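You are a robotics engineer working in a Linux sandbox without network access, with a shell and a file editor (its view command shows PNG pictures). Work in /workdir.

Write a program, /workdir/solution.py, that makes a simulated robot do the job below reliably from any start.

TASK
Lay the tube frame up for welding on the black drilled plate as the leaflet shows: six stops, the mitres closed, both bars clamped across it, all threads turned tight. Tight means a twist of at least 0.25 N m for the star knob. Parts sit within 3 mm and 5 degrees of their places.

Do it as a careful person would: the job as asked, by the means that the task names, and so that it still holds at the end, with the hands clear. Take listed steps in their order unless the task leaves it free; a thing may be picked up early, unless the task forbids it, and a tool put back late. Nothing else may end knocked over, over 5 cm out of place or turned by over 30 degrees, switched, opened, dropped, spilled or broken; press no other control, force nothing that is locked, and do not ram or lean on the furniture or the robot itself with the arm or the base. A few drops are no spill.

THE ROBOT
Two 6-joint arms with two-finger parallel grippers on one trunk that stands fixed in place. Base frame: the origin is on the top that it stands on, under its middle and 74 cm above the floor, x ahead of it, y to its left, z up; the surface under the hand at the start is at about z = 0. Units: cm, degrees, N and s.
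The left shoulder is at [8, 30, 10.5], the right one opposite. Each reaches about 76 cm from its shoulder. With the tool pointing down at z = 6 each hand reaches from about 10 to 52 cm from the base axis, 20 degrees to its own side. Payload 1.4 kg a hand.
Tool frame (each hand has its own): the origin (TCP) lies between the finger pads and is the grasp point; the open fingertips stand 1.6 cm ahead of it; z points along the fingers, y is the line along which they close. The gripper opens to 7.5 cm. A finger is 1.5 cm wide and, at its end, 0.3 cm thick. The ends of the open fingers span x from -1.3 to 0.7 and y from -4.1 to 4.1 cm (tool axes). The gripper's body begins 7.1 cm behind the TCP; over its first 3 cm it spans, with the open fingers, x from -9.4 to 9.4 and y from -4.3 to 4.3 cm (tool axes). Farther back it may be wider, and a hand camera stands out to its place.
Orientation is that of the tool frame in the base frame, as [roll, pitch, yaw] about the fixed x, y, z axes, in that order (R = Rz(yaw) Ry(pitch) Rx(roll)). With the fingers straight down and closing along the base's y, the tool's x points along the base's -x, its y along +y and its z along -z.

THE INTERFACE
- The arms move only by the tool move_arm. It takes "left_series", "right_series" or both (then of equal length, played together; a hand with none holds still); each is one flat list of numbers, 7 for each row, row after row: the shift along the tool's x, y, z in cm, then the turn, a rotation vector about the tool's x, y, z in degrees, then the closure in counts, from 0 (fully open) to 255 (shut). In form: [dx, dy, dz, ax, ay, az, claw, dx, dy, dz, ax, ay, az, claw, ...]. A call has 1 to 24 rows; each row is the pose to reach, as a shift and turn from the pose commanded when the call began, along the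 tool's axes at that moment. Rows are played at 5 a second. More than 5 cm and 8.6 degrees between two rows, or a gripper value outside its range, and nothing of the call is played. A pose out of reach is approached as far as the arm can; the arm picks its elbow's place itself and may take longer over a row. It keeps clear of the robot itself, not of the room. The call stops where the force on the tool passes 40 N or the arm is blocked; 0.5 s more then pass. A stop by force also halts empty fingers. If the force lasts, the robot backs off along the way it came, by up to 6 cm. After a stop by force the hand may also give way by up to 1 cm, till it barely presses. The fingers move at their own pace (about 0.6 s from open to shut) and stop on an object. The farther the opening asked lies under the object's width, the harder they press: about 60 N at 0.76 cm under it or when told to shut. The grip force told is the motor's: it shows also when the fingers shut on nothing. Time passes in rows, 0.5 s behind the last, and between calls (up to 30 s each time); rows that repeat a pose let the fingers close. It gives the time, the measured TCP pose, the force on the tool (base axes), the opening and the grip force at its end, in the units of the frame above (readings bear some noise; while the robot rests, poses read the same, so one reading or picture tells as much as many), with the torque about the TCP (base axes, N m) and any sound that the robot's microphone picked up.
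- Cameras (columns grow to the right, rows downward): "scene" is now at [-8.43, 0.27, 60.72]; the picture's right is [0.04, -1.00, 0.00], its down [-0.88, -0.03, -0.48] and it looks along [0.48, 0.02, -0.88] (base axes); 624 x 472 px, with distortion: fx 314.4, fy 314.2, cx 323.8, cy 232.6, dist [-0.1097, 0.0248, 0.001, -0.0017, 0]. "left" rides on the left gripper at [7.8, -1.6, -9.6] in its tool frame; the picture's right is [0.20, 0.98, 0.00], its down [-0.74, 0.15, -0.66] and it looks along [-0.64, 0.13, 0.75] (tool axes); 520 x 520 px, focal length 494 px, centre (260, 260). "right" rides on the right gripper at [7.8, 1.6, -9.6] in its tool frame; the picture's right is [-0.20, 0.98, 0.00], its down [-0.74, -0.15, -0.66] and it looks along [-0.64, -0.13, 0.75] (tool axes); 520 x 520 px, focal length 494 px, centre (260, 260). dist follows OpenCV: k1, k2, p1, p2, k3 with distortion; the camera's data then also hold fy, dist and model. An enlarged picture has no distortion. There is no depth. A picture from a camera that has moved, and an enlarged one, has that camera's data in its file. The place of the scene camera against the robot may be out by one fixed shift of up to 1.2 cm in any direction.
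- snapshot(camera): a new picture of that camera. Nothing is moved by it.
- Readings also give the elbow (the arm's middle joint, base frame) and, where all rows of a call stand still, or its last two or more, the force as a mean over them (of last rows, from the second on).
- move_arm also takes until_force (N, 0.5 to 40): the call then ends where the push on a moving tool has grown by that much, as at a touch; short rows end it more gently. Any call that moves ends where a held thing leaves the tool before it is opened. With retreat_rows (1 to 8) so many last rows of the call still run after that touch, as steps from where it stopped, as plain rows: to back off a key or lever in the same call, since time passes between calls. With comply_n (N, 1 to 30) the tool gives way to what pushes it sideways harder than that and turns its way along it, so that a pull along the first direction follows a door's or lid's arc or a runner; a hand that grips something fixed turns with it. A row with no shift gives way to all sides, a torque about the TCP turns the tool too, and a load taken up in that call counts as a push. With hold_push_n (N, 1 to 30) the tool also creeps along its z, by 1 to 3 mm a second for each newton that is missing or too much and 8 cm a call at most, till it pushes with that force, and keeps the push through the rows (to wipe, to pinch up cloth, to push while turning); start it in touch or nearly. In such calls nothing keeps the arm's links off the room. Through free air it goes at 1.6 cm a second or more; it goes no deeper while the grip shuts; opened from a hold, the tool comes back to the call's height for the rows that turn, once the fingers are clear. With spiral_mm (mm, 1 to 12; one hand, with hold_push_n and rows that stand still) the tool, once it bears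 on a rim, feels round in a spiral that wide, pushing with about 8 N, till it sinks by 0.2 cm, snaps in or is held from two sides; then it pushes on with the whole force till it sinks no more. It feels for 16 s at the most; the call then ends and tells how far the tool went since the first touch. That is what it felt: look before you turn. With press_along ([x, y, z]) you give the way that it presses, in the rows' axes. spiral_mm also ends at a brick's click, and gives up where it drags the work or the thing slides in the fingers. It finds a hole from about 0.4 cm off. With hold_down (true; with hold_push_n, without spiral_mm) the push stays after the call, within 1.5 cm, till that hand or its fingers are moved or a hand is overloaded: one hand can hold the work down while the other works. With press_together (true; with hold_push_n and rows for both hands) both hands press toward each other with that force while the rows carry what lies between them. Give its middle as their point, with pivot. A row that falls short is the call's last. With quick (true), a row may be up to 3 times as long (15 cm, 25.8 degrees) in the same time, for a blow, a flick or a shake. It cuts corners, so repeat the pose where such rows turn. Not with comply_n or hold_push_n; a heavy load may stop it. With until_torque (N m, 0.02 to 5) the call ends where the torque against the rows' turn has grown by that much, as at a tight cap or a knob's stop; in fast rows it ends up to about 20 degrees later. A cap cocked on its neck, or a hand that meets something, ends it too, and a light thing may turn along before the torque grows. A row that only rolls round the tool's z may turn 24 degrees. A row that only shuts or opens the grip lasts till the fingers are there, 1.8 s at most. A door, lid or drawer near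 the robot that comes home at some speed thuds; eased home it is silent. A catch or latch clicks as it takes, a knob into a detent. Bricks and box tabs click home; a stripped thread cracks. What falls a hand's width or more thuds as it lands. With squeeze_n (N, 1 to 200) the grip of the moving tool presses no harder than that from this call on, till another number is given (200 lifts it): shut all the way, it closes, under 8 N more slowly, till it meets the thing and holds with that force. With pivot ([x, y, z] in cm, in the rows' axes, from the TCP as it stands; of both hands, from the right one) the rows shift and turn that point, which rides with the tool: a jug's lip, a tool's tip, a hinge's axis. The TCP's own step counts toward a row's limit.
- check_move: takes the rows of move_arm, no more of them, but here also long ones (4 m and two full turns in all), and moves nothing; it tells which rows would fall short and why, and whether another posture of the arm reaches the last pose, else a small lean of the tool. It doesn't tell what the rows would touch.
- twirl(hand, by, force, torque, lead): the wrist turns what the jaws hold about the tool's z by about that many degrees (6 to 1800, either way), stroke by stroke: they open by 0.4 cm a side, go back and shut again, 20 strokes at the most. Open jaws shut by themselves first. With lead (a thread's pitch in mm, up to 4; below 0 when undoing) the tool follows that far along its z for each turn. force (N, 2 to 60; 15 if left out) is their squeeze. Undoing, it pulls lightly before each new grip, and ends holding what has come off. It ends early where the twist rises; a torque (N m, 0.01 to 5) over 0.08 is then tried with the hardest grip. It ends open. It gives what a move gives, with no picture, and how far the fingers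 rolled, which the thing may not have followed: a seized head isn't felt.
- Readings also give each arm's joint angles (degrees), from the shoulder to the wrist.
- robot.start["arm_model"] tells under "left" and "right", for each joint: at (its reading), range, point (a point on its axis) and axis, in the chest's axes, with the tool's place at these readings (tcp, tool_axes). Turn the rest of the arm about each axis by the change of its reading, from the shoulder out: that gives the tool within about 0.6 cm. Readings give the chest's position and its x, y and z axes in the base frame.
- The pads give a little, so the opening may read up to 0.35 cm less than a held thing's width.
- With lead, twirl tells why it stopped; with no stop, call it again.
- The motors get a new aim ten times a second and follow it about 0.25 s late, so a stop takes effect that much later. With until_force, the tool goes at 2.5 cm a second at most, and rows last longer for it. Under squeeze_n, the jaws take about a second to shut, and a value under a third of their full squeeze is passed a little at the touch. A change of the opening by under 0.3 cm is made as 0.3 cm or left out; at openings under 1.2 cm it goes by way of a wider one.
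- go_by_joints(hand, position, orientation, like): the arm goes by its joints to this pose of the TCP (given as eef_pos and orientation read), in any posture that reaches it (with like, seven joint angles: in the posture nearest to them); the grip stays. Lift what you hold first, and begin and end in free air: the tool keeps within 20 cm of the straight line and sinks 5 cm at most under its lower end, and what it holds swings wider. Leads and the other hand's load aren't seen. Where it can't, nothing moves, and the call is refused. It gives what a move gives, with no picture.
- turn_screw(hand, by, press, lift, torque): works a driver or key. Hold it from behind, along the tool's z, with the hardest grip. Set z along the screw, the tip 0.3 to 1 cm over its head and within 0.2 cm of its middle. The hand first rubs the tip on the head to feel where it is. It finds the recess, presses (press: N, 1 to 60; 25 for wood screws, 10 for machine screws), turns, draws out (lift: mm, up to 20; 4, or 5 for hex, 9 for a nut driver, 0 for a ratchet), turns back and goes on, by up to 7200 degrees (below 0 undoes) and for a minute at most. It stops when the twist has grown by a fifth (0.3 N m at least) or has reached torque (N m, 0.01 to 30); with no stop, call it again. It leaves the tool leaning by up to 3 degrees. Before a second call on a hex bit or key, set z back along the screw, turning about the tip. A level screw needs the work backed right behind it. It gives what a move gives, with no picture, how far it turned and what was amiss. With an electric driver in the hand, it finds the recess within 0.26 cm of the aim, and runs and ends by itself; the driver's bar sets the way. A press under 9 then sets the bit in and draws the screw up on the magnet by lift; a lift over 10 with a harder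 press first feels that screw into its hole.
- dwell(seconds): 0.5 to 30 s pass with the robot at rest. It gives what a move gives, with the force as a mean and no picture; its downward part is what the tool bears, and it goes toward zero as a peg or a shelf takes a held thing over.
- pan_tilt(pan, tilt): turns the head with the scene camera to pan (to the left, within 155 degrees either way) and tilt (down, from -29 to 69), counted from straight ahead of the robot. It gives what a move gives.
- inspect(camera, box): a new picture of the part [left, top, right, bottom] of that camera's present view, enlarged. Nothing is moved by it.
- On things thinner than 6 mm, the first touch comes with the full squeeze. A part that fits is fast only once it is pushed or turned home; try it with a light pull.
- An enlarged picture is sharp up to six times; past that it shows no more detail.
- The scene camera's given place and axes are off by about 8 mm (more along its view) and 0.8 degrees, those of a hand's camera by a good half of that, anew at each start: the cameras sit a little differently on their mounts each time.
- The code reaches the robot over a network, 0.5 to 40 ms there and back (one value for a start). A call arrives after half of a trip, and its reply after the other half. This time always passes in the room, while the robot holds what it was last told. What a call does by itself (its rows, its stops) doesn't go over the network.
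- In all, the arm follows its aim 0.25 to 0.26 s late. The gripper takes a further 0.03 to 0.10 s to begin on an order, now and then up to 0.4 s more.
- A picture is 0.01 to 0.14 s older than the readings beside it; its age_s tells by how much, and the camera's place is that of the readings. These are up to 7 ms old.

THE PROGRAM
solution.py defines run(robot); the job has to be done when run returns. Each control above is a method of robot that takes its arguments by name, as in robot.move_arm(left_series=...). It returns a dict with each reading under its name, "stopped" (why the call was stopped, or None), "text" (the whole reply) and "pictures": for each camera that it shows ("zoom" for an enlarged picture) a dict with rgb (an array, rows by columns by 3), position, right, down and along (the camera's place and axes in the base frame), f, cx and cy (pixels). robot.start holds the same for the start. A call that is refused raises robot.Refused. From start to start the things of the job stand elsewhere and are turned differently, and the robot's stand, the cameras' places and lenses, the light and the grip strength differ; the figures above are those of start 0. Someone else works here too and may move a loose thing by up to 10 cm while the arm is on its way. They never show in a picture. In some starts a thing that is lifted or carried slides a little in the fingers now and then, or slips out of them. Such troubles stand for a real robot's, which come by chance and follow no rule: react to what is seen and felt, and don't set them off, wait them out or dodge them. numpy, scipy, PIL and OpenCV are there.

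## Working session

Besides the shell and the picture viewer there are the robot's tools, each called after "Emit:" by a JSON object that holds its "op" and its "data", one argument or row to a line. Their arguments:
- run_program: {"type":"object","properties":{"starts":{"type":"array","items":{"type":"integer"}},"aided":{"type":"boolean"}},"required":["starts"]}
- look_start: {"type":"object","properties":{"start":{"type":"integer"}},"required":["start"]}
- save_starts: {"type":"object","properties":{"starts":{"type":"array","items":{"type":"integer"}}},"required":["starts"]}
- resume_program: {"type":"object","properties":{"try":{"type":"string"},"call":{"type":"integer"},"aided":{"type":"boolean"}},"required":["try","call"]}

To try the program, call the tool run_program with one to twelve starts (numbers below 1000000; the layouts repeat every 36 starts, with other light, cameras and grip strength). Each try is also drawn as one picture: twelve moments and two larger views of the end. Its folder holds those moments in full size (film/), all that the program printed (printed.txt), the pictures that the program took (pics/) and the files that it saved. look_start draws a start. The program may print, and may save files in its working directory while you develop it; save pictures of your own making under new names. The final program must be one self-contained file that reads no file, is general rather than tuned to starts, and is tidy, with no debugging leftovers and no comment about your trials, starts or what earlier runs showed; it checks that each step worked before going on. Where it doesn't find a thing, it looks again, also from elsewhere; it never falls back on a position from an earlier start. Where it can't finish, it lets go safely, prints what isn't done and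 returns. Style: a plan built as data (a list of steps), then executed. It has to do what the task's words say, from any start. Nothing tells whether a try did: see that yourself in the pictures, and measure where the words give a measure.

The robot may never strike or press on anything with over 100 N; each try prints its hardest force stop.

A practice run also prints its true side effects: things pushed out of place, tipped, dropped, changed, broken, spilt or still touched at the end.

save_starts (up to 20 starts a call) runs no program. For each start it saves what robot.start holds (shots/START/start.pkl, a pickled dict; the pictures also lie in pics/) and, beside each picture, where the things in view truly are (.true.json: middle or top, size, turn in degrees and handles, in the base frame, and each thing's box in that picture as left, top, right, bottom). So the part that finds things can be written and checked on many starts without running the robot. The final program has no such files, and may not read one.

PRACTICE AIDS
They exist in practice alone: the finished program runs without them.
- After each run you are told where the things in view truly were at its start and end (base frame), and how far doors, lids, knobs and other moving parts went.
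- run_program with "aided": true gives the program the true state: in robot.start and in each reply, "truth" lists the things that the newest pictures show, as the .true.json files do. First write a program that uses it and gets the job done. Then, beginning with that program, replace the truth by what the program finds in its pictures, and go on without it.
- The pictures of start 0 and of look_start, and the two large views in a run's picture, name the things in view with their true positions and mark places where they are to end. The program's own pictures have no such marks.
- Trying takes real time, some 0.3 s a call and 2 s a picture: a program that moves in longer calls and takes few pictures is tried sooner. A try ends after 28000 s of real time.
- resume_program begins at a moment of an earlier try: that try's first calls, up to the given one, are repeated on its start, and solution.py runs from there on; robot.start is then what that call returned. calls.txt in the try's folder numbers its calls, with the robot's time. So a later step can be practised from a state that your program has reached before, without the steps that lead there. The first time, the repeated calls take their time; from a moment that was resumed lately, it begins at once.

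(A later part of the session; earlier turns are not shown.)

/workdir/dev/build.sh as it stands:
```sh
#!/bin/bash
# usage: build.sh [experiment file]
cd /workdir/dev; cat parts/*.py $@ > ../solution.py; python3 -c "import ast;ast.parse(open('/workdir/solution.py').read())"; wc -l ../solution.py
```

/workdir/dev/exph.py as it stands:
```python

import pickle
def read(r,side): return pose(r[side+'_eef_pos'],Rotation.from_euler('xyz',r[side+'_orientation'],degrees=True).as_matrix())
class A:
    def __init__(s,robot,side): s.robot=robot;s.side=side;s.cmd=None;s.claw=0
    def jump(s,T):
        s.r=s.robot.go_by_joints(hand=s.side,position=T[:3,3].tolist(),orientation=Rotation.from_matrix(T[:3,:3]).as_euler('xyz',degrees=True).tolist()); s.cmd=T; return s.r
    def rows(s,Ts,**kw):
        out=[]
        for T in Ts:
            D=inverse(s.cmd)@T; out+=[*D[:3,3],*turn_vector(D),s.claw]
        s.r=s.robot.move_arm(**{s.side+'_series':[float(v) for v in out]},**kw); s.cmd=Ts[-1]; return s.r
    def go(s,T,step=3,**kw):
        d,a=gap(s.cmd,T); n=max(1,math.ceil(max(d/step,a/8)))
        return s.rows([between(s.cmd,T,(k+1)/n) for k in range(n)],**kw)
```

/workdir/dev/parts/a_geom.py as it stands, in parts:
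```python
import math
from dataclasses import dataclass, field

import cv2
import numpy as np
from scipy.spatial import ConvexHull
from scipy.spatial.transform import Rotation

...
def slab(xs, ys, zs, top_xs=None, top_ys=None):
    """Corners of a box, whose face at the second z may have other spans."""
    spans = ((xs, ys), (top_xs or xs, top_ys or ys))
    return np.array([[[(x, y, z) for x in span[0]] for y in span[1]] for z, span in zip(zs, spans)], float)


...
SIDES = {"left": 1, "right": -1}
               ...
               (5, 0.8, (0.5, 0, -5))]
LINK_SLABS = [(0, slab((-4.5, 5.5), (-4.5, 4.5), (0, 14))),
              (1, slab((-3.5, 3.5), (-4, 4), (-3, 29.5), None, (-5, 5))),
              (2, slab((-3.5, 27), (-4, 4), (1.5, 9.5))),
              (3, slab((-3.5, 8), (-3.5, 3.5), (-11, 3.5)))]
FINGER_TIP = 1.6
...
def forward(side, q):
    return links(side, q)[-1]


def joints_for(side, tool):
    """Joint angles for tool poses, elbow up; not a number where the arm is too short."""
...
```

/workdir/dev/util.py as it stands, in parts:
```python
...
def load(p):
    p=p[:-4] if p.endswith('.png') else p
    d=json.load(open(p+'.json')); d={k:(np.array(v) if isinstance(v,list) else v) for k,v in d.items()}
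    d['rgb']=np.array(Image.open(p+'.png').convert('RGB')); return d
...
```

View /tmp/m.png

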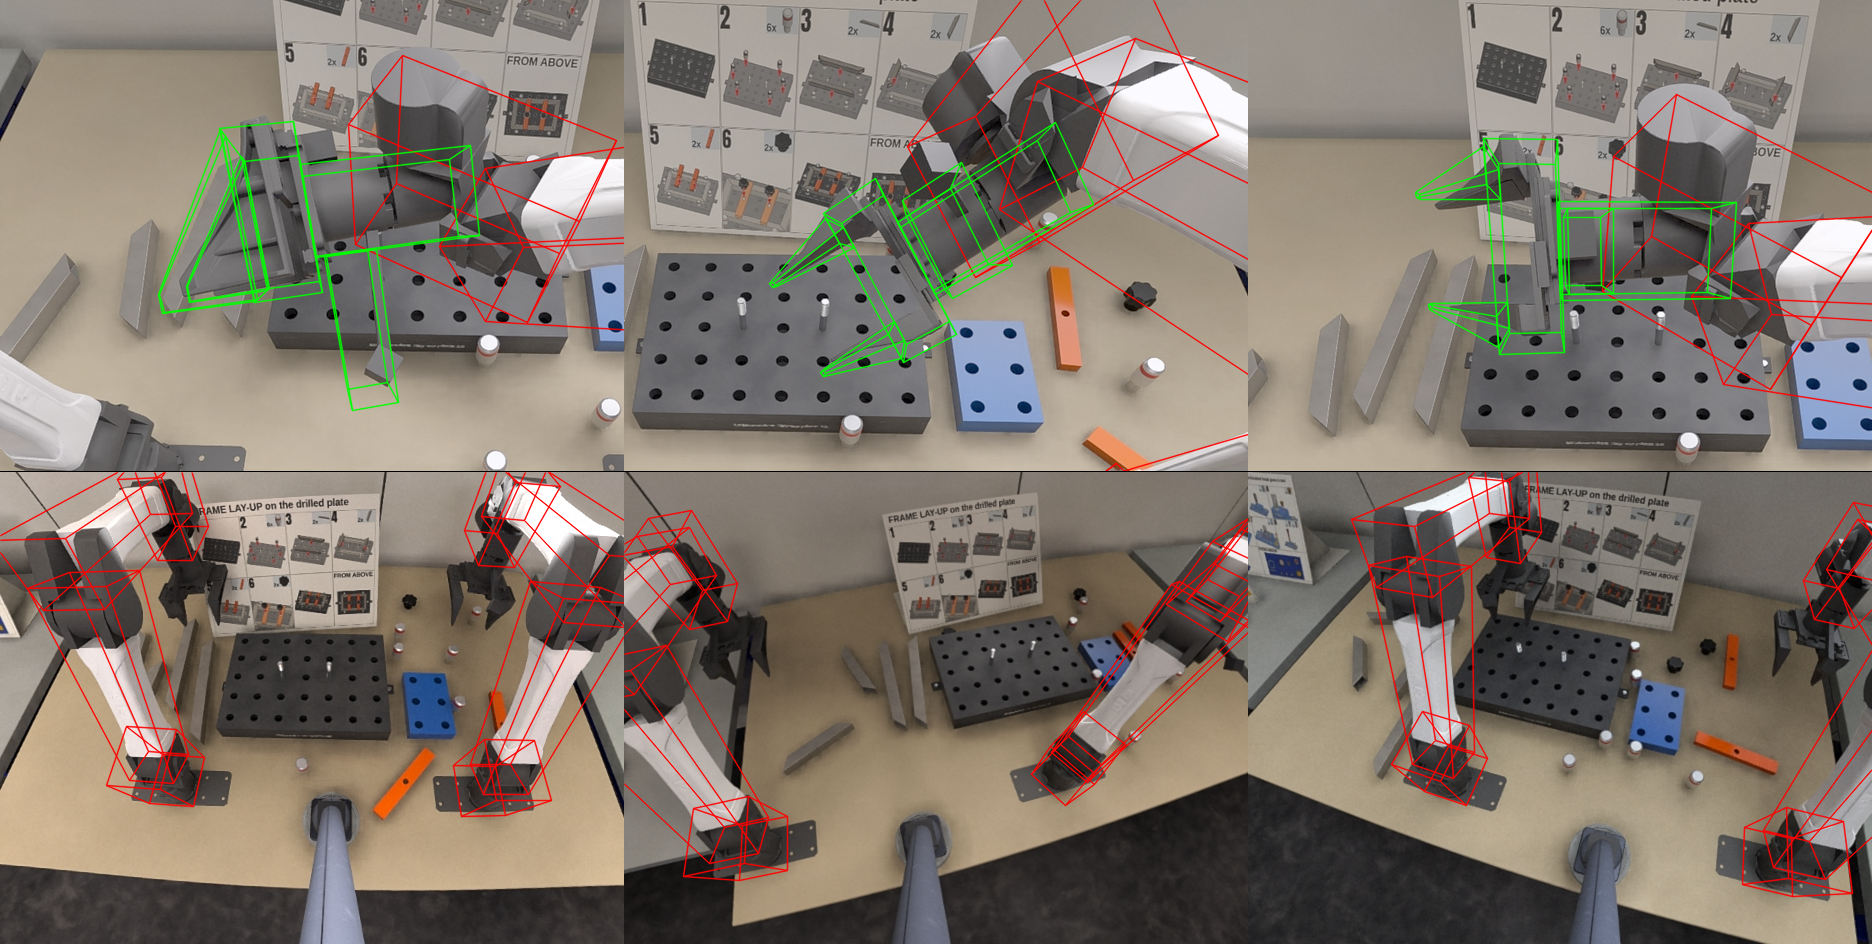

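```bash
cd /workdir/dev; python3 - <<'E'
s=open('parts/a_geom.py').read()
s=s.replace("""LINK_SLABS = [(0, slab((-4.5, 5.5), (-4.5, 4.5), (0, 14))),
              (1, slab((-3.5, 3.5), (-4, 4), (-3, 29.5), None, (-5, 5))),
              (2, slab((-3.5, 27), (-4, 4), (1.5, 9.5))),
              (3, slab((-3.5, 8), (-3.5, 3.5), (-11, 3.5)))]""","""LINK_SLABS = [slab((-4, 5), (-4, 4), (0, 13.5)),
              slab((-3.5, 3.5), (-3.5, 3.5), (-3, 29.5), None, (-5, 5)),
              slab((-3.5, 27), (-3.7, 3.7), (2, 9.5)),
              slab((-3.5, 9.5), (-3.5, 3.5), (-11, 3.5), (-3.5, 4))]""")
s=s.replace("from scipy.spatial import ConvexHull\n","from scipy.sparse.csgraph import dijkstra\nfrom scipy.spatial import ConvexHull\n").replace("from dataclasses import dataclass, field\n","from dataclasses import dataclass\nfrom functools import lru_cache\n")
open('parts/a_geom.py','w').write(s)
E
cat > exp4.py <<'E'

def run(robot):
    arms={s:A(robot,s) for s in SIDES}
    for s,a in arms.items():
        q0=joints_for(s,read(robot.start,s)); a.jump(read(robot.start,s))
        way=[q0,np.array([0,-20,105,60,0,0.]),np.array([140*SIDES[s],-20,105,60,0,0.]),np.array([140*SIDES[s],10,100,40,0,0.])]
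        rows=[]
        for p,q in zip(way,way[1:]):
            n=math.ceil(max(np.abs(q-p).max(),abs(sum((q-p)[1:4])))/6); rows+=[forward(s,p+(q-p)*(k+1)/n) for k in range(n)]
        for k in range(0,len(rows),20): r=a.rows(rows[k:k+20]); print(r['stopped'],r['text'][:100] if 'reach' in r['text'] else '')
    r=robot.snapshot(camera='scene'); wide=r['pictures']['scene']; truth=r['truth']; print(r['head pan, tilt'])
    tiles=[]
    for top in (40,165,290):
        for left in (0,139,278,416):
            tiles.append(robot.inspect(camera='scene',box=[left,top,left+208,top+157])['pictures']['zoom'])
    pickle.dump(dict(wide=wide,truth=truth,tiles=tiles,read={s:read(r,s) for s in SIDES}),open('survey.pkl','wb'))
E
./build.sh exph.py exp4.py
```

```text
528 ../solution.py
```

Emit:
{"op": "run_program", "data": {
  "starts": [0,3,9,11,12,13,14,15,17],
  "aided": true
}}

```text
start 0: the program crashed; ended at 18 s after 7 calls; force stops 0; side effects: none; picture: runs/008_start0/film.png
truly, at the start (base frame, cm): stop pin middle [38.0, -14.8, 2.7], turned -18.0 degrees; stop pin middle [37.7, -27.5, 2.7], turned 29.0 degrees; stop pin middle [10.0, 5.7, 2.7], turned 88.0 degrees; stop pin middle [50.9, -36.3, 2.7], turned 85.0 degrees; stop pin middle [44.1, -15.7, 2.7], turned 89.0 degrees; stop pin middle [24.1, -26.5, 2.7], turned 148.0 degrees; long mitred tube middle [28.3, 29.7, 1.3], turned 6.0 degrees; long mitred tube middle [35.4, 36.6, 1.3], turned 4.0 degrees; short mitred tube middle [26.8, 42.9, 1.3], turned -4.0 degrees; short mitred tube middle [36.9, 48.9, 1.3], turned -175.0 degrees; orange clamp bar middle [8.0, -14.3, 0.7], turned -132.0 degrees; orange clamp bar middle [20.6, -36.7, 0.7], turned -94.0 degrees; star knob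 middle [56.4, -20.0, 1.5], turned 64.0 degrees; frame leaflet middle [55.9, 11.0, 13.3], turned -84.0 degrees
truly, at the end (base frame, cm): stop pin middle [38.0, -14.8, 2.7], turned -18.0 degrees; stop pin middle [37.7, -27.5, 2.7], turned 29.0 degrees; stop pin middle [10.0, 5.7, 2.7], turned 88.0 degrees; stop pin middle [50.9, -36.3, 2.7], turned 85.0 degrees; stop pin middle [44.1, -15.7, 2.7], turned 89.0 degrees; stop pin middle [24.1, -26.5, 2.7], turned 148.0 degrees; long mitred tube middle [28.3, 29.7, 1.3], turned 6.0 degrees; long mitred tube middle [35.4, 36.6, 1.3], turned 4.0 degrees; short mitred tube middle [26.8, 42.9, 1.3], turned -4.0 degrees; short mitred tube middle [36.9, 48.9, 1.3], turned -175.0 degrees; orange clamp bar middle [8.0, -14.3, 0.7], turned -132.0 degrees; orange clamp bar middle [20.6, -36.7, 0.7], turned -94.0 degrees; star knob middle [23.5, -43.3, 1.5], turned 85.0 degrees; star knob middle [56.4, -20.0, 1.5], turned 64.0 degrees
None 
None 
None 
None 
Traceback (most recent call last):
  File "solution.py", line 523, in run
    r=robot.snapshot(camera='scene'); wide=r['pictures']['scene']; truth=r['truth']; print(r['head pan, tilt'])
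                                                                                           ~^^^^^^^^^^^^^^^^^^
KeyError: 'head pan, tilt'

start 3: the program crashed; ended at 19 s after 7 calls; force stops 0; side effects: none; picture: runs/008_start3/film.png
truly, at the start (base frame, cm): stop pin middle [15.4, -18.9, 2.7], turned 11.0 degrees; stop pin middle [30.6, -48.3, 2.7], turned -16.0 degrees; stop pin middle [18.4, -9.8, 2.7], turned -12.0 degrees; stop pin middle [26.2, -28.6, 2.7], turned -148.0 degrees; stop pin middle [48.5, -41.1, 2.7], turned -135.0 degrees; stop pin middle [14.6, -32.6, 1.2], turned 92.0 degrees; long mitred tube middle [37.0, 14.5, 1.3], turned -3.0 degrees; long mitred tube middle [32.9, 19.8, 1.3], turned -3.0 degrees; short mitred tube middle [38.1, 27.2, 1.3], turned 6.0 degrees; short mitred tube middle [32.3, 37.2, 1.3], turned 162.0 degrees; orange clamp bar middle [42.6, -58.5, 0.7], turned 94.0 degrees; orange clamp bar middle [16.8, -47.1, 0.7], turned -143.0 degrees; star knob middle [28.0, -61.1, 1.5], turned -27.0 degrees; star knob middle [37.1, -46.8, 1.5], turned -131.0 degrees
truly, at the end (base frame, cm): stop pin middle [15.4, -18.9, 2.7], turned 11.0 degrees; stop pin middle [30.6, -48.3, 2.7], turned -16.0 degrees; stop pin middle [18.4, -9.8, 2.7], turned -12.0 degrees; stop pin middle [26.2, -28.6, 2.7], turned -148.0 degrees; stop pin middle [48.5, -41.1, 2.7], turned -135.0 degrees; stop pin middle [14.6, -32.6, 1.2], turned 92.0 degrees; long mitred tube middle [37.0, 14.5, 1.3], turned -3.0 degrees; long mitred tube middle [32.9, 19.8, 1.3], turned -3.0 degrees; short mitred tube middle [38.1, 27.2, 1.3], turned 6.0 degrees; short mitred tube middle [32.3, 37.2, 1.3], turned 162.0 degrees;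 orange clamp bar middle [42.6, -58.5, 0.7], turned 94.0 degrees; orange clamp bar middle [16.8, -47.1, 0.7], turned -143.0 degrees; star knob middle [28.0, -61.1, 1.5], turned -27.0 degrees; star knob middle [37.1, -46.8, 1.5], turned -131.0 degrees
None 
None 
None 
None 
Traceback (most recent call last):
  File "solution.py", line 523, in run
    r=robot.snapshot(camera='scene'); wide=r['pictures']['scene']; truth=r['truth']; print(r['head pan, tilt'])
                                                                                           ~^^^^^^^^^^^^^^^^^^
KeyError: 'head pan, tilt'

start 9: the program crashed; ended at 18 s after 7 calls; force stops 0; side effects: none; picture: runs/008_start9/film.png
truly, at the start (base frame, cm): stop pin middle [12.7, -0.5, 2.7], turned -150.0 degrees; stop pin middle [32.5, -57.7, 2.7], turned -124.0 degrees; stop pin middle [49.6, -8.3, 2.7], turned 13.0 degrees; stop pin middle [35.4, -29.5, 3.0], turned -171.0 degrees; stop pin middle [42.0, -47.2, 2.7], turned 136.0 degrees; stop pin middle [28.2, -28.9, 2.7], turned -93.0 degrees; long mitred tube middle [34.6, 14.4, 1.3], turned -5.0 degrees; long mitred tube middle [35.6, 24.6, 1.3], turned 172.0 degrees; short mitred tube middle [29.0, 35.3, 1.3], turned -4.0 degrees; short mitred tube middle [45.6, 43.1, 1.3], turned 3.0 degrees; orange clamp bar middle [26.4, -45.6, 0.7], turned 106.0 degrees; orange clamp bar middle [24.1, -60.2, 0.7], turned 22.0 degrees; star knob middle [47.0, -30.0, 1.5], turned -176.0 degrees; star knob middle [61.0, -38.8, 1.5], turned 161.0 degrees; frame leaflet middle [63.2, -0.3, 13.3], turned -88.0 degrees
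truly, at the end (base frame, cm): stop pin middle [12.7, -0.5, 2.7], turned -150.0 degrees; stop pin middle [32.5, -57.7, 2.7], turned -124.0 degrees; stop pin middle [49.6, -8.3, 2.7], turned 13.0 degrees; stop pin middle [35.4, -29.5, 3.0], turned -171.0 degrees; stop pin middle [42.0, -47.2, 2.7], turned 136.0 degrees; stop pin middle [28.2, -28.9, 2.7], turned -93.0 degrees; long mitred tube middle [34.6, 14.4, 1.3], turned -5.0 degrees; long mitred tube middle [35.6, 24.6, 1.3], turned 172.0 degrees; short mitred tube middle [29.0, 35.3, 1.3], turned -4.0 degrees; short mitred tube middle [45.6, 43.1, 1.3], turned 3.0 degrees; orange clamp bar middle [26.4, -45.6, 0.7], turned 106.0 degrees; orange clamp bar middle [24.1, -60.2, 0.7], turned 22.0 degrees; star knob middle [47.0, -30.0, 1.5], turned -176.0 degrees; star knob middle [61.0, -38.8, 1.5], turned 161.0 degrees
None 
None 
None 
None 
Traceback (most recent call last):
  File "solution.py", line 523, in run
    r=robot.snapshot(camera='scene'); wide=r['pictures']['scene']; truth=r['truth']; print(r['head pan, tilt'])
                                                                                           ~^^^^^^^^^^^^^^^^^^
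KeyError: 'head pan, tilt'

start 11: the program crashed; ended at 19 s after 7 calls; force stops 0; side effects: none; picture: runs/008_start11/film.png
truly, at the start (base frame, cm): stop pin middle [18.0, -64.3, 2.7], turned -110.0 degrees; stop pin middle [11.3, -55.2, 2.7], turned 20.0 degrees; stop pin middle [43.7, -61.3, 2.7], turned -95.0 degrees; stop pin middle [6.9, -45.4, 2.7], turned 149.0 degrees; stop pin middle [20.6, -40.8, 2.7], turned -30.0 degrees; long mitred tube middle [23.5, -8.4, 1.3], turned -170.0 degrees; long mitred tube middle [45.6, 1.2, 1.3], turned 5.0 degrees; short mitred tube middle [22.8, 3.7, 1.3], turned -39.0 degrees; short mitred tube middle [40.6, 15.3, 1.3], turned 155.0 degrees; orange clamp bar middle [31.5, -65.3, 0.7], turned -71.0 degrees; orange clamp bar middle [21.4, -77.6, 0.7], turned 115.0 degrees; star knob middle [39.5, -51.9, 1.5], turned -34.0 degrees; star knob middle [55.6, -61.1, 1.5], turned -117.0 degrees
truly, at the end (base frame, cm): stop pin middle [18.0, -64.3, 2.7], turned -110.0 degrees; stop pin middle [43.7, -61.3, 2.7], turned -95.0 degrees; stop pin middle [40.6, -83.5, 2.7], turned -31.0 degrees; stop pin middle [20.6, -40.8, 2.7], turned -30.0 degrees; long mitred tube middle [23.5, -8.4, 1.3], turned -170.0 degrees; long mitred tube middle [45.6, 1.2, 1.3], turned 5.0 degrees; short mitred tube middle [22.8, 3.7, 1.3], turned -39.0 degrees; short mitred tube middle [40.6, 15.3, 1.3], turned 155.0 degrees; orange clamp bar middle [31.5, -65.3, 0.7], turned -71.0 degrees; orange clamp bar middle [21.4, -77.6, 0.7], turned 115.0 degrees; star knob middle [39.5, -51.9, 1.5], turned -34.0 degrees; star knob middle [55.6, -61.1, 1.5], turned -117.0 degrees
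None 
None 
None 
None 
Traceback (most recent call last):
  File "solution.py", line 523, in run
    r=robot.snapshot(camera='scene'); wide=r['pictures']['scene']; truth=r['truth']; print(r['head pan, tilt'])
                                                                                           ~^^^^^^^^^^^^^^^^^^
KeyError: 'head pan, tilt'

start 12: the program crashed; ended at 19 s after 7 calls; force stops 0; side effects: none; picture: runs/008_start12/film.png
truly, at the start (base frame, cm): stop pin middle [50.5, -58.3, 2.7], turned -119.0 degrees; stop pin middle [43.3, -50.8, 2.7], turned 139.0 degrees; stop pin middle [8.1, -47.9, 2.7], turned -23.0 degrees; stop pin middle [20.9, -70.0, 2.7], turned -69.0 degrees; stop pin middle [25.2, -47.9, 2.7], turned 80.0 degrees; long mitred tube middle [37.2, -6.1, 1.3], turned -7.0 degrees; long mitred tube middle [37.9, 0.2, 1.3], turned 1.0 degrees; short mitred tube middle [43.6, 8.2, 1.3], turned 21.0 degrees; short mitred tube middle [25.0, 18.5, 1.3], turned -63.0 degrees; orange clamp bar middle [31.5, -65.0, 0.7], turned -89.0 degrees; orange clamp bar middle [34.2, -70.5, 0.7], turned -85.0 degrees; star knob middle [49.1, -17.4, 1.5], turned -90.0 degrees; star knob middle [56.7, -61.3, 1.5], turned -110.0 degrees; yellow spatter cup middle [30.5, 67.5, 1.7], turned -82.0 degrees
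truly, at the end (base frame, cm): stop pin middle [50.5, -58.3, 2.7], turned -119.0 degrees; stop pin middle [43.3, -50.8, 2.7], turned 139.0 degrees; stop pin middle [15.4, -51.3, 2.7], turned 172.0 degrees; stop pin middle [25.2, -47.9, 2.7], turned 80.0 degrees; long mitred tube middle [37.2, -6.1, 1.3], turned -7.0 degrees; long mitred tube middle [37.9, 0.2, 1.3], turned 1.0 degrees; short mitred tube middle [43.6, 8.2, 1.3], turned 21.0 degrees; short mitred tube middle [25.0, 18.5, 1.3], turned -63.0 degrees; orange clamp bar middle [31.5, -65.0, 0.7], turned -89.0 degrees; orange clamp bar middle [34.2, -70.5, 0.7], turned -85.0 degrees; star knob middle [49.1, -17.4, 1.5], turned -90.0 degrees; star knob middle [56.7, -61.3, 1.5], turned -110.0 degrees
None 
None 
None 
None 
Traceback (most recent call last):
  File "solution.py", line 523, in run
    r=robot.snapshot(camera='scene'); wide=r['pictures']['scene']; truth=r['truth']; print(r['head pan, tilt'])
                                                                                           ~^^^^^^^^^^^^^^^^^^
KeyError: 'head pan, tilt'

start 13: the program crashed; ended at 20 s after 8 calls; force stops 0; side effects: none; picture: runs/008_start13/film.png
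truly, at the start (base frame, cm): stop pin middle [11.4, -58.3, 2.7], turned 88.0 degrees; stop pin middle [27.2, -48.7, 2.7], turned 173.0 degrees; stop pin middle [55.8, -55.9, 2.7], turned 77.0 degrees; stop pin middle [27.0, -66.9, 2.7], turned -70.0 degrees; stop pin middle [39.5, -68.2, 2.7], turned -26.0 degrees; long mitred tube middle [15.8, -20.5, 1.3], turned 78.0 degrees; long mitred tube middle [23.4, 2.6, 1.3], turned 9.0 degrees; short mitred tube middle [41.5, 23.4, 1.3], turned -160.0 degrees; short mitred tube middle [46.5, 13.6, 1.3], turned 10.0 degrees; orange clamp bar middle [13.4, -44.8, 0.7], turned -7.0 degrees; orange clamp bar middle [18.1, -83.1, 0.7], turned -158.0 degrees; star knob middle [49.7, -70.7, 1.5], turned 0.0 degrees; star knob middle [45.6, -50.7, 1.5], turned -39.0 degrees
truly, at the end (base frame, cm): stop pin middle [27.2, -48.7, 2.7], turned 173.0 degrees; stop pin middle [55.8, -55.9, 2.7], turned 77.0 degrees; stop pin middle [27.0, -66.9, 2.7], turned -70.0 degrees; stop pin middle [16.8, -58.5, 2.7], turned 26.0 degrees; stop pin middle [39.5, -68.2, 2.7], turned -26.0 degrees; long mitred tube middle [15.8, -20.5, 1.3], turned 78.0 degrees; long mitred tube middle [23.4, 2.6, 1.3], turned 9.0 degrees; short mitred tube middle [41.5, 23.4, 1.3], turned -160.0 degrees; short mitred tube middle [46.5, 13.6, 1.3], turned 10.0 degrees; orange clamp bar middle [13.4, -44.8, 0.7], turned -7.0 degrees; star knob middle [49.7, -70.7, 1.5], turned 0.0 degrees; star knob middle [45.6, -50.7, 1.5], turned -39.0 degrees
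None 
None 
None 
None 
None 
Traceback (most recent call last):
  File "solution.py", line 523, in run
    r=robot.snapshot(camera='scene'); wide=r['pictures']['scene']; truth=r['truth']; print(r['head pan, tilt'])
                                                                                           ~^^^^^^^^^^^^^^^^^^
KeyError: 'head pan, tilt'

start 14: the program crashed; ended at 19 s after 7 calls; force stops 0; side effects: none; picture: runs/008_start14/film.png
truly, at the start (base frame, cm): stop pin middle [17.1, 0.7, 2.7], turned -62.0 degrees; stop pin middle [50.9, -25.8, 2.7], turned 20.0 degrees; stop pin middle [22.8, -18.7, 2.7], turned -149.0 degrees; stop pin middle [38.0, -44.6, 2.7], turned 173.0 degrees; stop pin middle [56.5, -21.7, 2.7], turned -89.0 degrees; long mitred tube middle [27.8, 23.7, 1.3], turned -171.0 degrees; long mitred tube middle [29.2, 31.1, 1.3], turned -175.0 degrees; short mitred tube middle [25.1, 41.4, 1.3], turned 151.0 degrees; short mitred tube middle [39.5, 52.1, 1.3], turned 1.0 degrees; orange clamp bar middle [30.6, -35.5, 0.7], turned -89.0 degrees; orange clamp bar middle [26.4, -40.0, 0.7], turned -92.0 degrees; star knob middle [8.2, -17.0, 1.5], turned -65.0 degrees; star knob middle [45.2, -22.2, 1.5], turned -67.0 degrees; frame leaflet middle [63.9, 4.0, 13.3], turned -86.0 degrees
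truly, at the end (base frame, cm): stop pin middle [17.1, 0.7, 2.7], turned -62.0 degrees; stop pin middle [50.9, -25.8, 2.7], turned 20.0 degrees; stop pin middle [22.8, -18.7, 2.7], turned -149.0 degrees; stop pin middle [38.0, -44.6, 2.7], turned 173.0 degrees; stop pin middle [56.5, -21.7, 2.7], turned -89.0 degrees; stop pin middle [27.6, -48.9, 2.7], turned -64.0 degrees; long mitred tube middle [27.8, 23.7, 1.3], turned -171.0 degrees; long mitred tube middle [29.2, 31.1, 1.3], turned -175.0 degrees; short mitred tube middle [25.1, 41.4, 1.3], turned 151.0 degrees; short mitred tube middle [39.5, 52.1, 1.3], turned 1.0 degrees; orange clamp bar middle [30.6, -35.5, 0.7], turned -89.0 degrees; orange clamp bar middle [26.4, -40.0, 0.7], turned -92.0 degrees; star knob middle [8.2, -17.0, 1.5], turned -65.0 degrees; star knob middle [45.2, -22.2, 1.5], turned -67.0 degrees
None 
None 
None 
None 
Traceback (most recent call last):
  File "solution.py", line 523, in run
    r=robot.snapshot(camera='scene'); wide=r['pictures']['scene']; truth=r['truth']; print(r['head pan, tilt'])
                                                                                           ~^^^^^^^^^^^^^^^^^^
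KeyError: 'head pan, tilt'

start 15: the program crashed; ended at 18 s after 7 calls; force stops 0; side effects: none; picture: runs/008_start15/film.png
truly, at the start (base frame, cm): stop pin middle [20.7, 3.7, 2.7], turned 44.0 degrees; stop pin middle [44.7, 2.3, 2.7], turned -158.0 degrees; stop pin middle [14.2, 9.1, 2.7], turned -140.0 degrees; stop pin middle [17.1, -13.8, 2.7], turned 94.0 degrees; stop pin middle [20.0, -2.1, 2.7], turned 131.0 degrees; stop pin middle [36.7, 0.6, 2.7], turned 64.0 degrees; long mitred tube middle [15.5, 45.1, 1.3], turned -1.0 degrees; long mitred tube middle [33.2, 50.9, 1.3], turned -4.0 degrees; short mitred tube middle [42.1, 66.1, 1.3], turned 103.0 degrees; short mitred tube middle [26.6, 66.5, 1.3], turned -144.0 degrees; orange clamp bar middle [26.0, -22.2, 0.7], turned -10.0 degrees; orange clamp bar middle [50.6, -21.0, 0.7], turned 87.0 degrees; star knob middle [44.3, -7.5, 1.5], turned 64.0 degrees; star knob middle [52.3, -14.9, 1.5], turned -30.0 degrees; frame leaflet middle [65.2, 15.4, 13.3], turned -87.0 degrees
truly, at the end (base frame, cm): stop pin middle [20.7, 3.7, 2.7], turned 44.0 degrees; stop pin middle [44.7, 2.3, 2.7], turned -158.0 degrees; stop pin middle [14.2, 9.1, 2.7], turned -140.0 degrees; stop pin middle [17.1, -13.8, 2.7], turned 94.0 degrees; stop pin middle [20.0, -2.1, 2.7], turned 131.0 degrees; stop pin middle [36.7, 0.6, 2.7], turned 64.0 degrees; long mitred tube middle [15.5, 45.1, 1.3], turned -1.0 degrees; long mitred tube middle [33.2, 50.9, 1.3], turned -4.0 degrees; short mitred tube middle [42.1, 66.1, 1.3], turned 103.0 degrees; short mitred tube middle [26.6, 66.5, 1.3], turned -144.0 degrees; orange clamp bar middle [26.0, -22.2, 0.7], turned -10.0 degrees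; orange clamp bar middle [50.6, -21.0, 0.7], turned 87.0 degrees; star knob middle [44.3, -7.5, 1.5], turned 64.0 degrees; star knob middle [52.3, -14.9, 1.5], turned -30.0 degrees
None 
None 
None 
None 
Traceback (most recent call last):
  File "solution.py", line 523, in run
    r=robot.snapshot(camera='scene'); wide=r['pictures']['scene']; truth=r['truth']; print(r['head pan, tilt'])
                                                                                           ~^^^^^^^^^^^^^^^^^^
KeyError: 'head pan, tilt'

start 17: the program crashed; ended at 19 s after 7 calls; force stops 0; side effects: none; picture: runs/008_start17/film.png
truly, at the start (base frame, cm): stop pin middle [42.9, -38.1, 1.2], turned -84.0 degrees; stop pin middle [15.4, -8.7, 2.7], turned 60.0 degrees; stop pin middle [18.3, -21.5, 2.7], turned 23.0 degrees; stop pin middle [31.7, -38.7, 2.7], turned -106.0 degrees; stop pin middle [48.3, -34.8, 2.7], turned -155.0 degrees; stop pin middle [44.4, -45.4, 2.7], turned -119.0 degrees; long mitred tube middle [30.0, 3.9, 1.3], turned -171.0 degrees; long mitred tube middle [37.2, 11.9, 1.3], turned 3.0 degrees; short mitred tube middle [35.1, 18.8, 1.3], turned 5.0 degrees; short mitred tube middle [42.0, 30.5, 1.3], turned -4.0 degrees; orange clamp bar middle [5.4, -44.5, 0.7], turned -96.0 degrees; orange clamp bar middle [11.8, -60.9, 0.7], turned -152.0 degrees; star knob middle [25.6, -38.5, 1.5], turned -107.0 degrees; frame leaflet middle [64.3, -23.8, 13.3], turned -96.0 degrees
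truly, at the end (base frame, cm): stop pin middle [42.9, -38.1, 1.2], turned -84.0 degrees; stop pin middle [15.4, -8.7, 2.7], turned 60.0 degrees; stop pin middle [18.3, -21.5, 2.7], turned 23.0 degrees; stop pin middle [31.7, -38.7, 2.7], turned -106.0 degrees; stop pin middle [48.3, -34.8, 2.7], turned -155.0 degrees; stop pin middle [44.4, -45.4, 2.7], turned -119.0 degrees; long mitred tube middle [30.0, 3.9, 1.3], turned -171.0 degrees; long mitred tube middle [37.2, 11.9, 1.3], turned 3.0 degrees; short mitred tube middle [35.1, 18.8, 1.3], turned 5.0 degrees; short mitred tube middle [42.0, 30.5, 1.3], turned -4.0 degrees; orange clamp bar middle [5.4, -44.5, 0.7], turned -96.0 degrees; star knob middle [25.6, -38.5, 1.5], turned -107.0 degrees; star knob middle [44.4, -58.0, 1.5], turned -7.0 degrees
None 
None 
None 
None 
Traceback (most recent call last):
  File "solution.py", line 523, in run
    r=robot.snapshot(camera='scene'); wide=r['pictures']['scene']; truth=r['truth']; print(r['head pan, tilt'])
                                                                                           ~^^^^^^^^^^^^^^^^^^
KeyError: 'head pan, tilt'
```

```bash
cd /workdir/dev; cat > exp4.py <<'E'

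def shoot(robot):
    r=robot.snapshot(camera='scene'); tiles=[]
    for top in (30,170,310):
        for left in (0,139,278,416):
            tiles.append(robot.inspect(camera='scene',box=[left,top,left+208,top+157])['pictures']['zoom'])
    return dict(wide=r['pictures']['scene'],truth=r['truth'],tiles=tiles,read={s:read(r,s) for s in SIDES})
def run(robot):
    arms={s:A(robot,s) for s in SIDES}
    out=[shoot(robot)]
    for s,a in arms.items():
        q0=joints_for(s,read(robot.start,s)); a.jump(read(robot.start,s))
        way=[q0,np.array([0,-20,105,60,0,0.]),np.array([140*SIDES[s],-20,105,60,0,0.]),np.array([140*SIDES[s],10,100,40,0,0.])]
        rows=[]
        for p,q in zip(way,way[1:]):
            n=math.ceil(max(np.abs(q-p).max(),abs(sum((q-p)[1:4])))/6); rows+=[forward(s,p+(q-p)*(k+1)/n) for k in range(n)]
        for k in range(0,len(rows),20): r=a.rows(rows[k:k+20])
    out.append(shoot(robot))
    pickle.dump(out,open('survey.pkl','wb'))
E
./build.sh exph.py exp4.py; rm -rf ../runs/008_*
```

```text
531 ../solution.py
```

Emit:
{"op": "run_program", "data": {
  "starts": [13],
  "aided": true
}}

```text
start 13: the program crashed; ended at 0 s after 13 calls; force stops 0; side effects: none; picture: runs/009_start13/film.png
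truly, at the start (base frame, cm): stop pin middle [11.4, -58.3, 2.7], turned 88.0 degrees; stop pin middle [27.2, -48.7, 2.7], turned 173.0 degrees; stop pin middle [55.8, -55.9, 2.7], turned 77.0 degrees; stop pin middle [27.0, -66.9, 2.7], turned -70.0 degrees; stop pin middle [39.5, -68.2, 2.7], turned -26.0 degrees; long mitred tube middle [15.8, -20.5, 1.3], turned 78.0 degrees; long mitred tube middle [23.4, 2.6, 1.3], turned 9.0 degrees; short mitred tube middle [41.5, 23.4, 1.3], turned -160.0 degrees; short mitred tube middle [46.5, 13.6, 1.3], turned 10.0 degrees; orange clamp bar middle [13.4, -44.8, 0.7], turned -7.0 degrees; orange clamp bar middle [18.1, -83.1, 0.7], turned -158.0 degrees; star knob middle [49.7, -70.7, 1.5], turned 0.0 degrees; star knob middle [45.6, -50.7, 1.5], turned -39.0 degrees
truly, at the end (base frame, cm): stop pin middle [11.4, -58.3, 2.7], turned 88.0 degrees; stop pin middle [27.2, -48.7, 2.7], turned 173.0 degrees; stop pin middle [55.8, -55.9, 2.7], turned 77.0 degrees; stop pin middle [27.0, -66.9, 2.7], turned -70.0 degrees; stop pin middle [39.5, -68.2, 2.7], turned -26.0 degrees; long mitred tube middle [15.8, -20.5, 1.3], turned 78.0 degrees; long mitred tube middle [23.4, 2.6, 1.3], turned 9.0 degrees; short mitred tube middle [41.5, 23.4, 1.3], turned -160.0 degrees; short mitred tube middle [46.5, 13.6, 1.3], turned 10.0 degrees; orange clamp bar middle [13.4, -44.8, 0.7], turned -7.0 degrees; orange clamp bar middle [18.1, -83.1, 0.7], turned -158.0 degrees; star knob middle [49.7, -70.7, 1.5], turned 0.0 degrees; star knob middle [45.6, -50.7, 1.5], turned -39.0 degrees
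Traceback (most recent call last):
  File "solution.py", line 522, in run
    out=[shoot(robot)]
         ~~~~~^^^^^^^
  File "solution.py", line 519, in shoot
    return dict(wide=r['pictures']['scene'],truth=r['truth'],tiles=tiles,read={s:read(r,s) for s in SIDES})
                                                                                 ~~~~^^^^^
  File "solution.py", line 500, in read
    def read(r,side): return pose(r[side+'_eef_pos'],Rotation.from_euler('xyz',r[side+'_orientation'],degrees=True).as_matrix())
                                  ~^^^^^^^^^^^^^^^^^
KeyError: 'left_eef_pos'
```

```bash
cd /workdir/dev; sed -i 's/def shoot(robot):/def shoot(robot,last):/; s/read={s:read(r,s) for s in SIDES}/read={s:read(last,s) for s in SIDES}/; s/out=\[shoot(robot)\]/out=[shoot(robot,robot.start)]/; s/out.append(shoot(robot))/out.append(shoot(robot,r))/' exp4.py; ./build.sh exph.py exp4.py; rm -rf ../runs/009_*; python3 - <<'E'
import pickle
s=pickle.load(open('/workdir/shots/0/start.pkl','rb')); print(list(s.keys()))
E
head -c 1800 ../runs/007_start2/calls.txt
```

```text
531 ../solution.py
['stopped', 'text', 't', 'left_eef_pos', 'left_orientation', 'left_force', 'left_moment', 'left_opening', 'left_grasp_force', 'left_joint angles', 'left_elbow', 'right_eef_pos', 'right_orientation', 'right_force', 'right_moment', 'right_opening', 'right_grasp_force', 'right_joint angles', 'right_elbow', 'chest position', 'chest axes', 'head pan, tilt', 'pictures', 'arm_model']
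1 1.7 s go_by_joints
2 1.7 s snapshot
3 7.2 s go_by_joints
4 8.5 s move_arm
5 8.5 s inspect
6 10.2 s move_arm
7 10.2 s inspect
8 18.9 s go_by_joints
9 20.6 s move_arm
10 20.6 s inspect
11 22.3 s move_arm
12 22.3 s inspect
13 27.4 s go_by_joints
14 29.0 s move_arm
15 29.0 s inspect
16 30.7 s move_arm
17 30.7 s inspect
```

Emit:
{"op": "run_program", "data": {
  "starts": [13],
  "aided": true
}}

```text
start 13: the program ran to its end; ended at 21 s after 33 calls; force stops 0; side effects: none; picture: runs/010_start13/film.png
truly, at the start (base frame, cm): stop pin middle [11.4, -58.3, 2.7], turned 88.0 degrees; stop pin middle [27.2, -48.7, 2.7], turned 173.0 degrees; stop pin middle [55.8, -55.9, 2.7], turned 77.0 degrees; stop pin middle [27.0, -66.9, 2.7], turned -70.0 degrees; stop pin middle [39.5, -68.2, 2.7], turned -26.0 degrees; long mitred tube middle [15.8, -20.5, 1.3], turned 78.0 degrees; long mitred tube middle [23.4, 2.6, 1.3], turned 9.0 degrees; short mitred tube middle [41.5, 23.4, 1.3], turned -160.0 degrees; short mitred tube middle [46.5, 13.6, 1.3], turned 10.0 degrees; orange clamp bar middle [13.4, -44.8, 0.7], turned -7.0 degrees; orange clamp bar middle [18.1, -83.1, 0.7], turned -158.0 degrees; star knob middle [49.7, -70.7, 1.5], turned 0.0 degrees; star knob middle [45.6, -50.7, 1.5], turned -39.0 degrees
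truly, at the end (base frame, cm): stop pin middle [27.2, -48.7, 2.7], turned 173.0 degrees; stop pin middle [55.8, -55.9, 2.7], turned 77.0 degrees; stop pin middle [27.0, -66.9, 2.7], turned -70.0 degrees; stop pin middle [16.8, -58.5, 2.7], turned 26.0 degrees; stop pin middle [39.5, -68.2, 2.7], turned -26.0 degrees; long mitred tube middle [15.8, -20.5, 1.3], turned 78.0 degrees; long mitred tube middle [23.4, 2.6, 1.3], turned 9.0 degrees; short mitred tube middle [41.5, 23.4, 1.3], turned -160.0 degrees; short mitred tube middle [46.5, 13.6, 1.3], turned 10.0 degrees; orange clamp bar middle [13.4, -44.8, 0.7], turned -7.0 degrees; star knob middle [49.7, -70.7, 1.5], turned 0.0 degrees; star knob middle [45.6, -50.7, 1.5], turned -39.0 degrees
```

Emit:
{"op": "run_program", "data": {
  "starts": [0,9,14,15,17],
  "aided": true
}}

```text
start 0: the program ran to its end; ended at 19 s after 32 calls; force stops 0; side effects: none; picture: runs/011_start0/film.png
truly, at the start (base frame, cm): stop pin middle [38.0, -14.8, 2.7], turned -18.0 degrees; stop pin middle [37.7, -27.5, 2.7], turned 29.0 degrees; stop pin middle [10.0, 5.7, 2.7], turned 88.0 degrees; stop pin middle [50.9, -36.3, 2.7], turned 85.0 degrees; stop pin middle [44.1, -15.7, 2.7], turned 89.0 degrees; stop pin middle [24.1, -26.5, 2.7], turned 148.0 degrees; long mitred tube middle [28.3, 29.7, 1.3], turned 6.0 degrees; long mitred tube middle [35.4, 36.6, 1.3], turned 4.0 degrees; short mitred tube middle [26.8, 42.9, 1.3], turned -4.0 degrees; short mitred tube middle [36.9, 48.9, 1.3], turned -175.0 degrees; orange clamp bar middle [8.0, -14.3, 0.7], turned -132.0 degrees; orange clamp bar middle [20.6, -36.7, 0.7], turned -94.0 degrees; star knob middle [56.4, -20.0, 1.5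], turned 64.0 degrees; frame leaflet middle [55.9, 11.0, 13.3], turned -84.0 degrees
truly, at the end (base frame, cm): stop pin middle [38.0, -14.8, 2.7], turned -18.0 degrees; stop pin middle [37.7, -27.5, 2.7], turned 29.0 degrees; stop pin middle [10.0, 5.7, 2.7], turned 88.0 degrees; stop pin middle [50.9, -36.3, 2.7], turned 85.0 degrees; stop pin middle [44.1, -15.7, 2.7], turned 89.0 degrees; stop pin middle [24.1, -26.5, 2.7], turned 148.0 degrees; long mitred tube middle [28.3, 29.7, 1.3], turned 6.0 degrees; long mitred tube middle [35.4, 36.6, 1.3], turned 4.0 degrees; short mitred tube middle [26.8, 42.9, 1.3], turned -4.0 degrees; short mitred tube middle [36.9, 48.9, 1.3], turned -175.0 degrees; orange clamp bar middle [8.0, -14.3, 0.7], turned -132.0 degrees; orange clamp bar middle [20.6, -36.7, 0.7], turned -94.0 degrees; star knob middle [23.5, -43.3, 1.5], turned 85.0 degrees; star knob middle [56.4, -20.0, 1.5], turned 64.0 degrees

start 9: the program ran to its end; ended at 19 s after 32 calls; force stops 0; side effects: none; picture: runs/011_start9/film.png
truly, at the start (base frame, cm): stop pin middle [12.7, -0.5, 2.7], turned -150.0 degrees; stop pin middle [32.5, -57.7, 2.7], turned -124.0 degrees; stop pin middle [49.6, -8.3, 2.7], turned 13.0 degrees; stop pin middle [35.4, -29.5, 3.0], turned -171.0 degrees; stop pin middle [42.0, -47.2, 2.7], turned 136.0 degrees; stop pin middle [28.2, -28.9, 2.7], turned -93.0 degrees; long mitred tube middle [34.6, 14.4, 1.3], turned -5.0 degrees; long mitred tube middle [35.6, 24.6, 1.3], turned 172.0 degrees; short mitred tube middle [29.0, 35.3, 1.3], turned -4.0 degrees; short mitred tube middle [45.6, 43.1, 1.3], turned 3.0 degrees; orange clamp bar middle [26.4, -45.6, 0.7], turned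 106.0 degrees; orange clamp bar middle [24.1, -60.2, 0.7], turned 22.0 degrees; star knob middle [47.0, -30.0, 1.5], turned -176.0 degrees; star knob middle [61.0, -38.8, 1.5], turned 161.0 degrees; frame leaflet middle [63.2, -0.3, 13.3], turned -88.0 degrees
truly, at the end (base frame, cm): stop pin middle [12.7, -0.5, 2.7], turned -150.0 degrees; stop pin middle [32.5, -57.7, 2.7], turned -124.0 degrees; stop pin middle [49.6, -8.3, 2.7], turned 13.0 degrees; stop pin middle [35.4, -29.5, 3.0], turned -171.0 degrees; stop pin middle [42.0, -47.2, 2.7], turned 136.0 degrees; stop pin middle [28.2, -28.9, 2.7], turned -93.0 degrees; long mitred tube middle [34.6, 14.4, 1.3], turned -5.0 degrees; long mitred tube middle [35.6, 24.6, 1.3], turned 172.0 degrees; short mitred tube middle [29.0, 35.3, 1.3], turned -4.0 degrees; short mitred tube middle [45.6, 43.1, 1.3], turned 3.0 degrees; orange clamp bar middle [26.4, -45.6, 0.7], turned 106.0 degrees; orange clamp bar middle [24.1, -60.2, 0.7], turned 22.0 degrees; star knob middle [47.0, -30.0, 1.5], turned -176.0 degrees; star knob middle [61.0, -38.8, 1.5], turned 161.0 degrees

start 14: the program ran to its end; ended at 20 s after 32 calls; force stops 0; side effects: none; picture: runs/011_start14/film.png
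truly, at the start (base frame, cm): stop pin middle [17.1, 0.7, 2.7], turned -62.0 degrees; stop pin middle [50.9, -25.8, 2.7], turned 20.0 degrees; stop pin middle [22.8, -18.7, 2.7], turned -149.0 degrees; stop pin middle [38.0, -44.6, 2.7], turned 173.0 degrees; stop pin middle [56.5, -21.7, 2.7], turned -89.0 degrees; long mitred tube middle [27.8, 23.7, 1.3], turned -171.0 degrees; long mitred tube middle [29.2, 31.1, 1.3], turned -175.0 degrees; short mitred tube middle [25.1, 41.4, 1.3], turned 151.0 degrees; short mitred tube middle [39.5, 52.1, 1.3], turned 1.0 degrees; orange clamp bar middle [30.6, -35.5, 0.7], turned -89.0 degrees; orange clamp bar middle [26.4, -40.0, 0.7], turned -92.0 degrees; star knob middle [8.2, -17.0, 1.5], turned -65.0 degrees; star knob middle [45.2, -22.2, 1.5], turned -67.0 degrees; frame leaflet middle [63.9, 4.0, 13.3], turned -86.0 degrees
truly, at the end (base frame, cm): stop pin middle [17.1, 0.7, 2.7], turned -62.0 degrees; stop pin middle [50.9, -25.8, 2.7], turned 20.0 degrees; stop pin middle [22.8, -18.7, 2.7], turned -149.0 degrees; stop pin middle [38.0, -44.6, 2.7], turned 173.0 degrees; stop pin middle [56.5, -21.7, 2.7], turned -89.0 degrees; stop pin middle [27.6, -48.9, 2.7], turned -64.0 degrees; long mitred tube middle [27.8, 23.7, 1.3], turned -171.0 degrees; long mitred tube middle [29.2, 31.1, 1.3], turned -175.0 degrees; short mitred tube middle [25.1, 41.4, 1.3], turned 151.0 degrees; short mitred tube middle [39.5, 52.1, 1.3], turned 1.0 degrees; orange clamp bar middle [30.6, -35.5, 0.7], turned -89.0 degrees; orange clamp bar middle [26.4, -40.0, 0.7], turned -92.0 degrees; star knob middle [8.2, -17.0, 1.5], turned -65.0 degrees; star knob middle [45.2, -22.2, 1.5], turned -67.0 degrees

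start 15: the program ran to its end; ended at 19 s after 32 calls; force stops 0; side effects: none; picture: runs/011_start15/film.png
truly, at the start (base frame, cm): stop pin middle [20.7, 3.7, 2.7], turned 44.0 degrees; stop pin middle [44.7, 2.3, 2.7], turned -158.0 degrees; stop pin middle [14.2, 9.1, 2.7], turned -140.0 degrees; stop pin middle [17.1, -13.8, 2.7], turned 94.0 degrees; stop pin middle [20.0, -2.1, 2.7], turned 131.0 degrees; stop pin middle [36.7, 0.6, 2.7], turned 64.0 degrees; long mitred tube middle [15.5, 45.1, 1.3], turned -1.0 degrees; long mitred tube middle [33.2, 50.9, 1.3], turned -4.0 degrees; short mitred tube middle [42.1, 66.1, 1.3], turned 103.0 degrees; short mitred tube middle [26.6, 66.5, 1.3], turned -144.0 degrees; orange clamp bar middle [26.0, -22.2, 0.7], turned -10.0 degrees; orange clamp bar middle [50.6, -21.0, 0.7], turned 87.0 degrees; star knob middle [44.3, -7.5, 1.5], turned 64.0 degrees; star knob middle [52.3, -14.9, 1.5], turned -30.0 degrees; frame leaflet middle [65.2, 15.4, 13.3], turned -87.0 degrees
truly, at the end (base frame, cm): stop pin middle [20.7, 3.7, 2.7], turned 44.0 degrees; stop pin middle [44.7, 2.3, 2.7], turned -158.0 degrees; stop pin middle [14.2, 9.1, 2.7], turned -140.0 degrees; stop pin middle [17.1, -13.8, 2.7], turned 94.0 degrees; stop pin middle [20.0, -2.1, 2.7], turned 131.0 degrees; stop pin middle [36.7, 0.6, 2.7], turned 64.0 degrees; long mitred tube middle [15.5, 45.1, 1.3], turned -1.0 degrees; long mitred tube middle [33.2, 50.9, 1.3], turned -4.0 degrees; short mitred tube middle [42.1, 66.1, 1.3], turned 103.0 degrees; short mitred tube middle [26.6, 66.5, 1.3], turned -144.0 degrees; orange clamp bar middle [26.0, -22.2, 0.7], turned -10.0 degrees; orange clamp bar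 middle [50.6, -21.0, 0.7], turned 87.0 degrees; star knob middle [44.3, -7.5, 1.5], turned 64.0 degrees; star knob middle [52.3, -14.9, 1.5], turned -30.0 degrees

start 17: the program ran to its end; ended at 20 s after 32 calls; force stops 0; side effects: none; picture: runs/011_start17/film.png
truly, at the start (base frame, cm): stop pin middle [42.9, -38.1, 1.2], turned -84.0 degrees; stop pin middle [15.4, -8.7, 2.7], turned 60.0 degrees; stop pin middle [18.3, -21.5, 2.7], turned 23.0 degrees; stop pin middle [31.7, -38.7, 2.7], turned -106.0 degrees; stop pin middle [48.3, -34.8, 2.7], turned -155.0 degrees; stop pin middle [44.4, -45.4, 2.7], turned -119.0 degrees; long mitred tube middle [30.0, 3.9, 1.3], turned -171.0 degrees; long mitred tube middle [37.2, 11.9, 1.3], turned 3.0 degrees; short mitred tube middle [35.1, 18.8, 1.3], turned 5.0 degrees; short mitred tube middle [42.0, 30.5, 1.3], turned -4.0 degrees; orange clamp bar middle [5.4, -44.5, 0.7], turned -96.0 degrees; orange clamp bar middle [11.8, -60.9, 0.7], turned -152.0 degrees; star knob middle [25.6, -38.5, 1.5], turned -107.0 degrees; frame leaflet middle [64.3, -23.8, 13.3], turned -96.0 degrees
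truly, at the end (base frame, cm): stop pin middle [42.9, -38.1, 1.2], turned -84.0 degrees; stop pin middle [15.4, -8.7, 2.7], turned 60.0 degrees; stop pin middle [18.3, -21.5, 2.7], turned 23.0 degrees; stop pin middle [31.7, -38.7, 2.7], turned -106.0 degrees; stop pin middle [48.3, -34.8, 2.7], turned -155.0 degrees; stop pin middle [44.4, -45.4, 2.7], turned -119.0 degrees; long mitred tube middle [30.0, 3.9, 1.3], turned -171.0 degrees; long mitred tube middle [37.2, 11.9, 1.3], turned 3.0 degrees; short mitred tube middle [35.1, 18.8, 1.3], turned 5.0 degrees; short mitred tube middle [42.0, 30.5, 1.3], turned -4.0 degrees; orange clamp bar middle [5.4, -44.5, 0.7], turned -96.0 degrees; star knob middle [25.6, -38.5, 1.5], turned -107.0 degrees; star knob middle [44.4, -58.0, 1.5], turned -7.0 degrees
```

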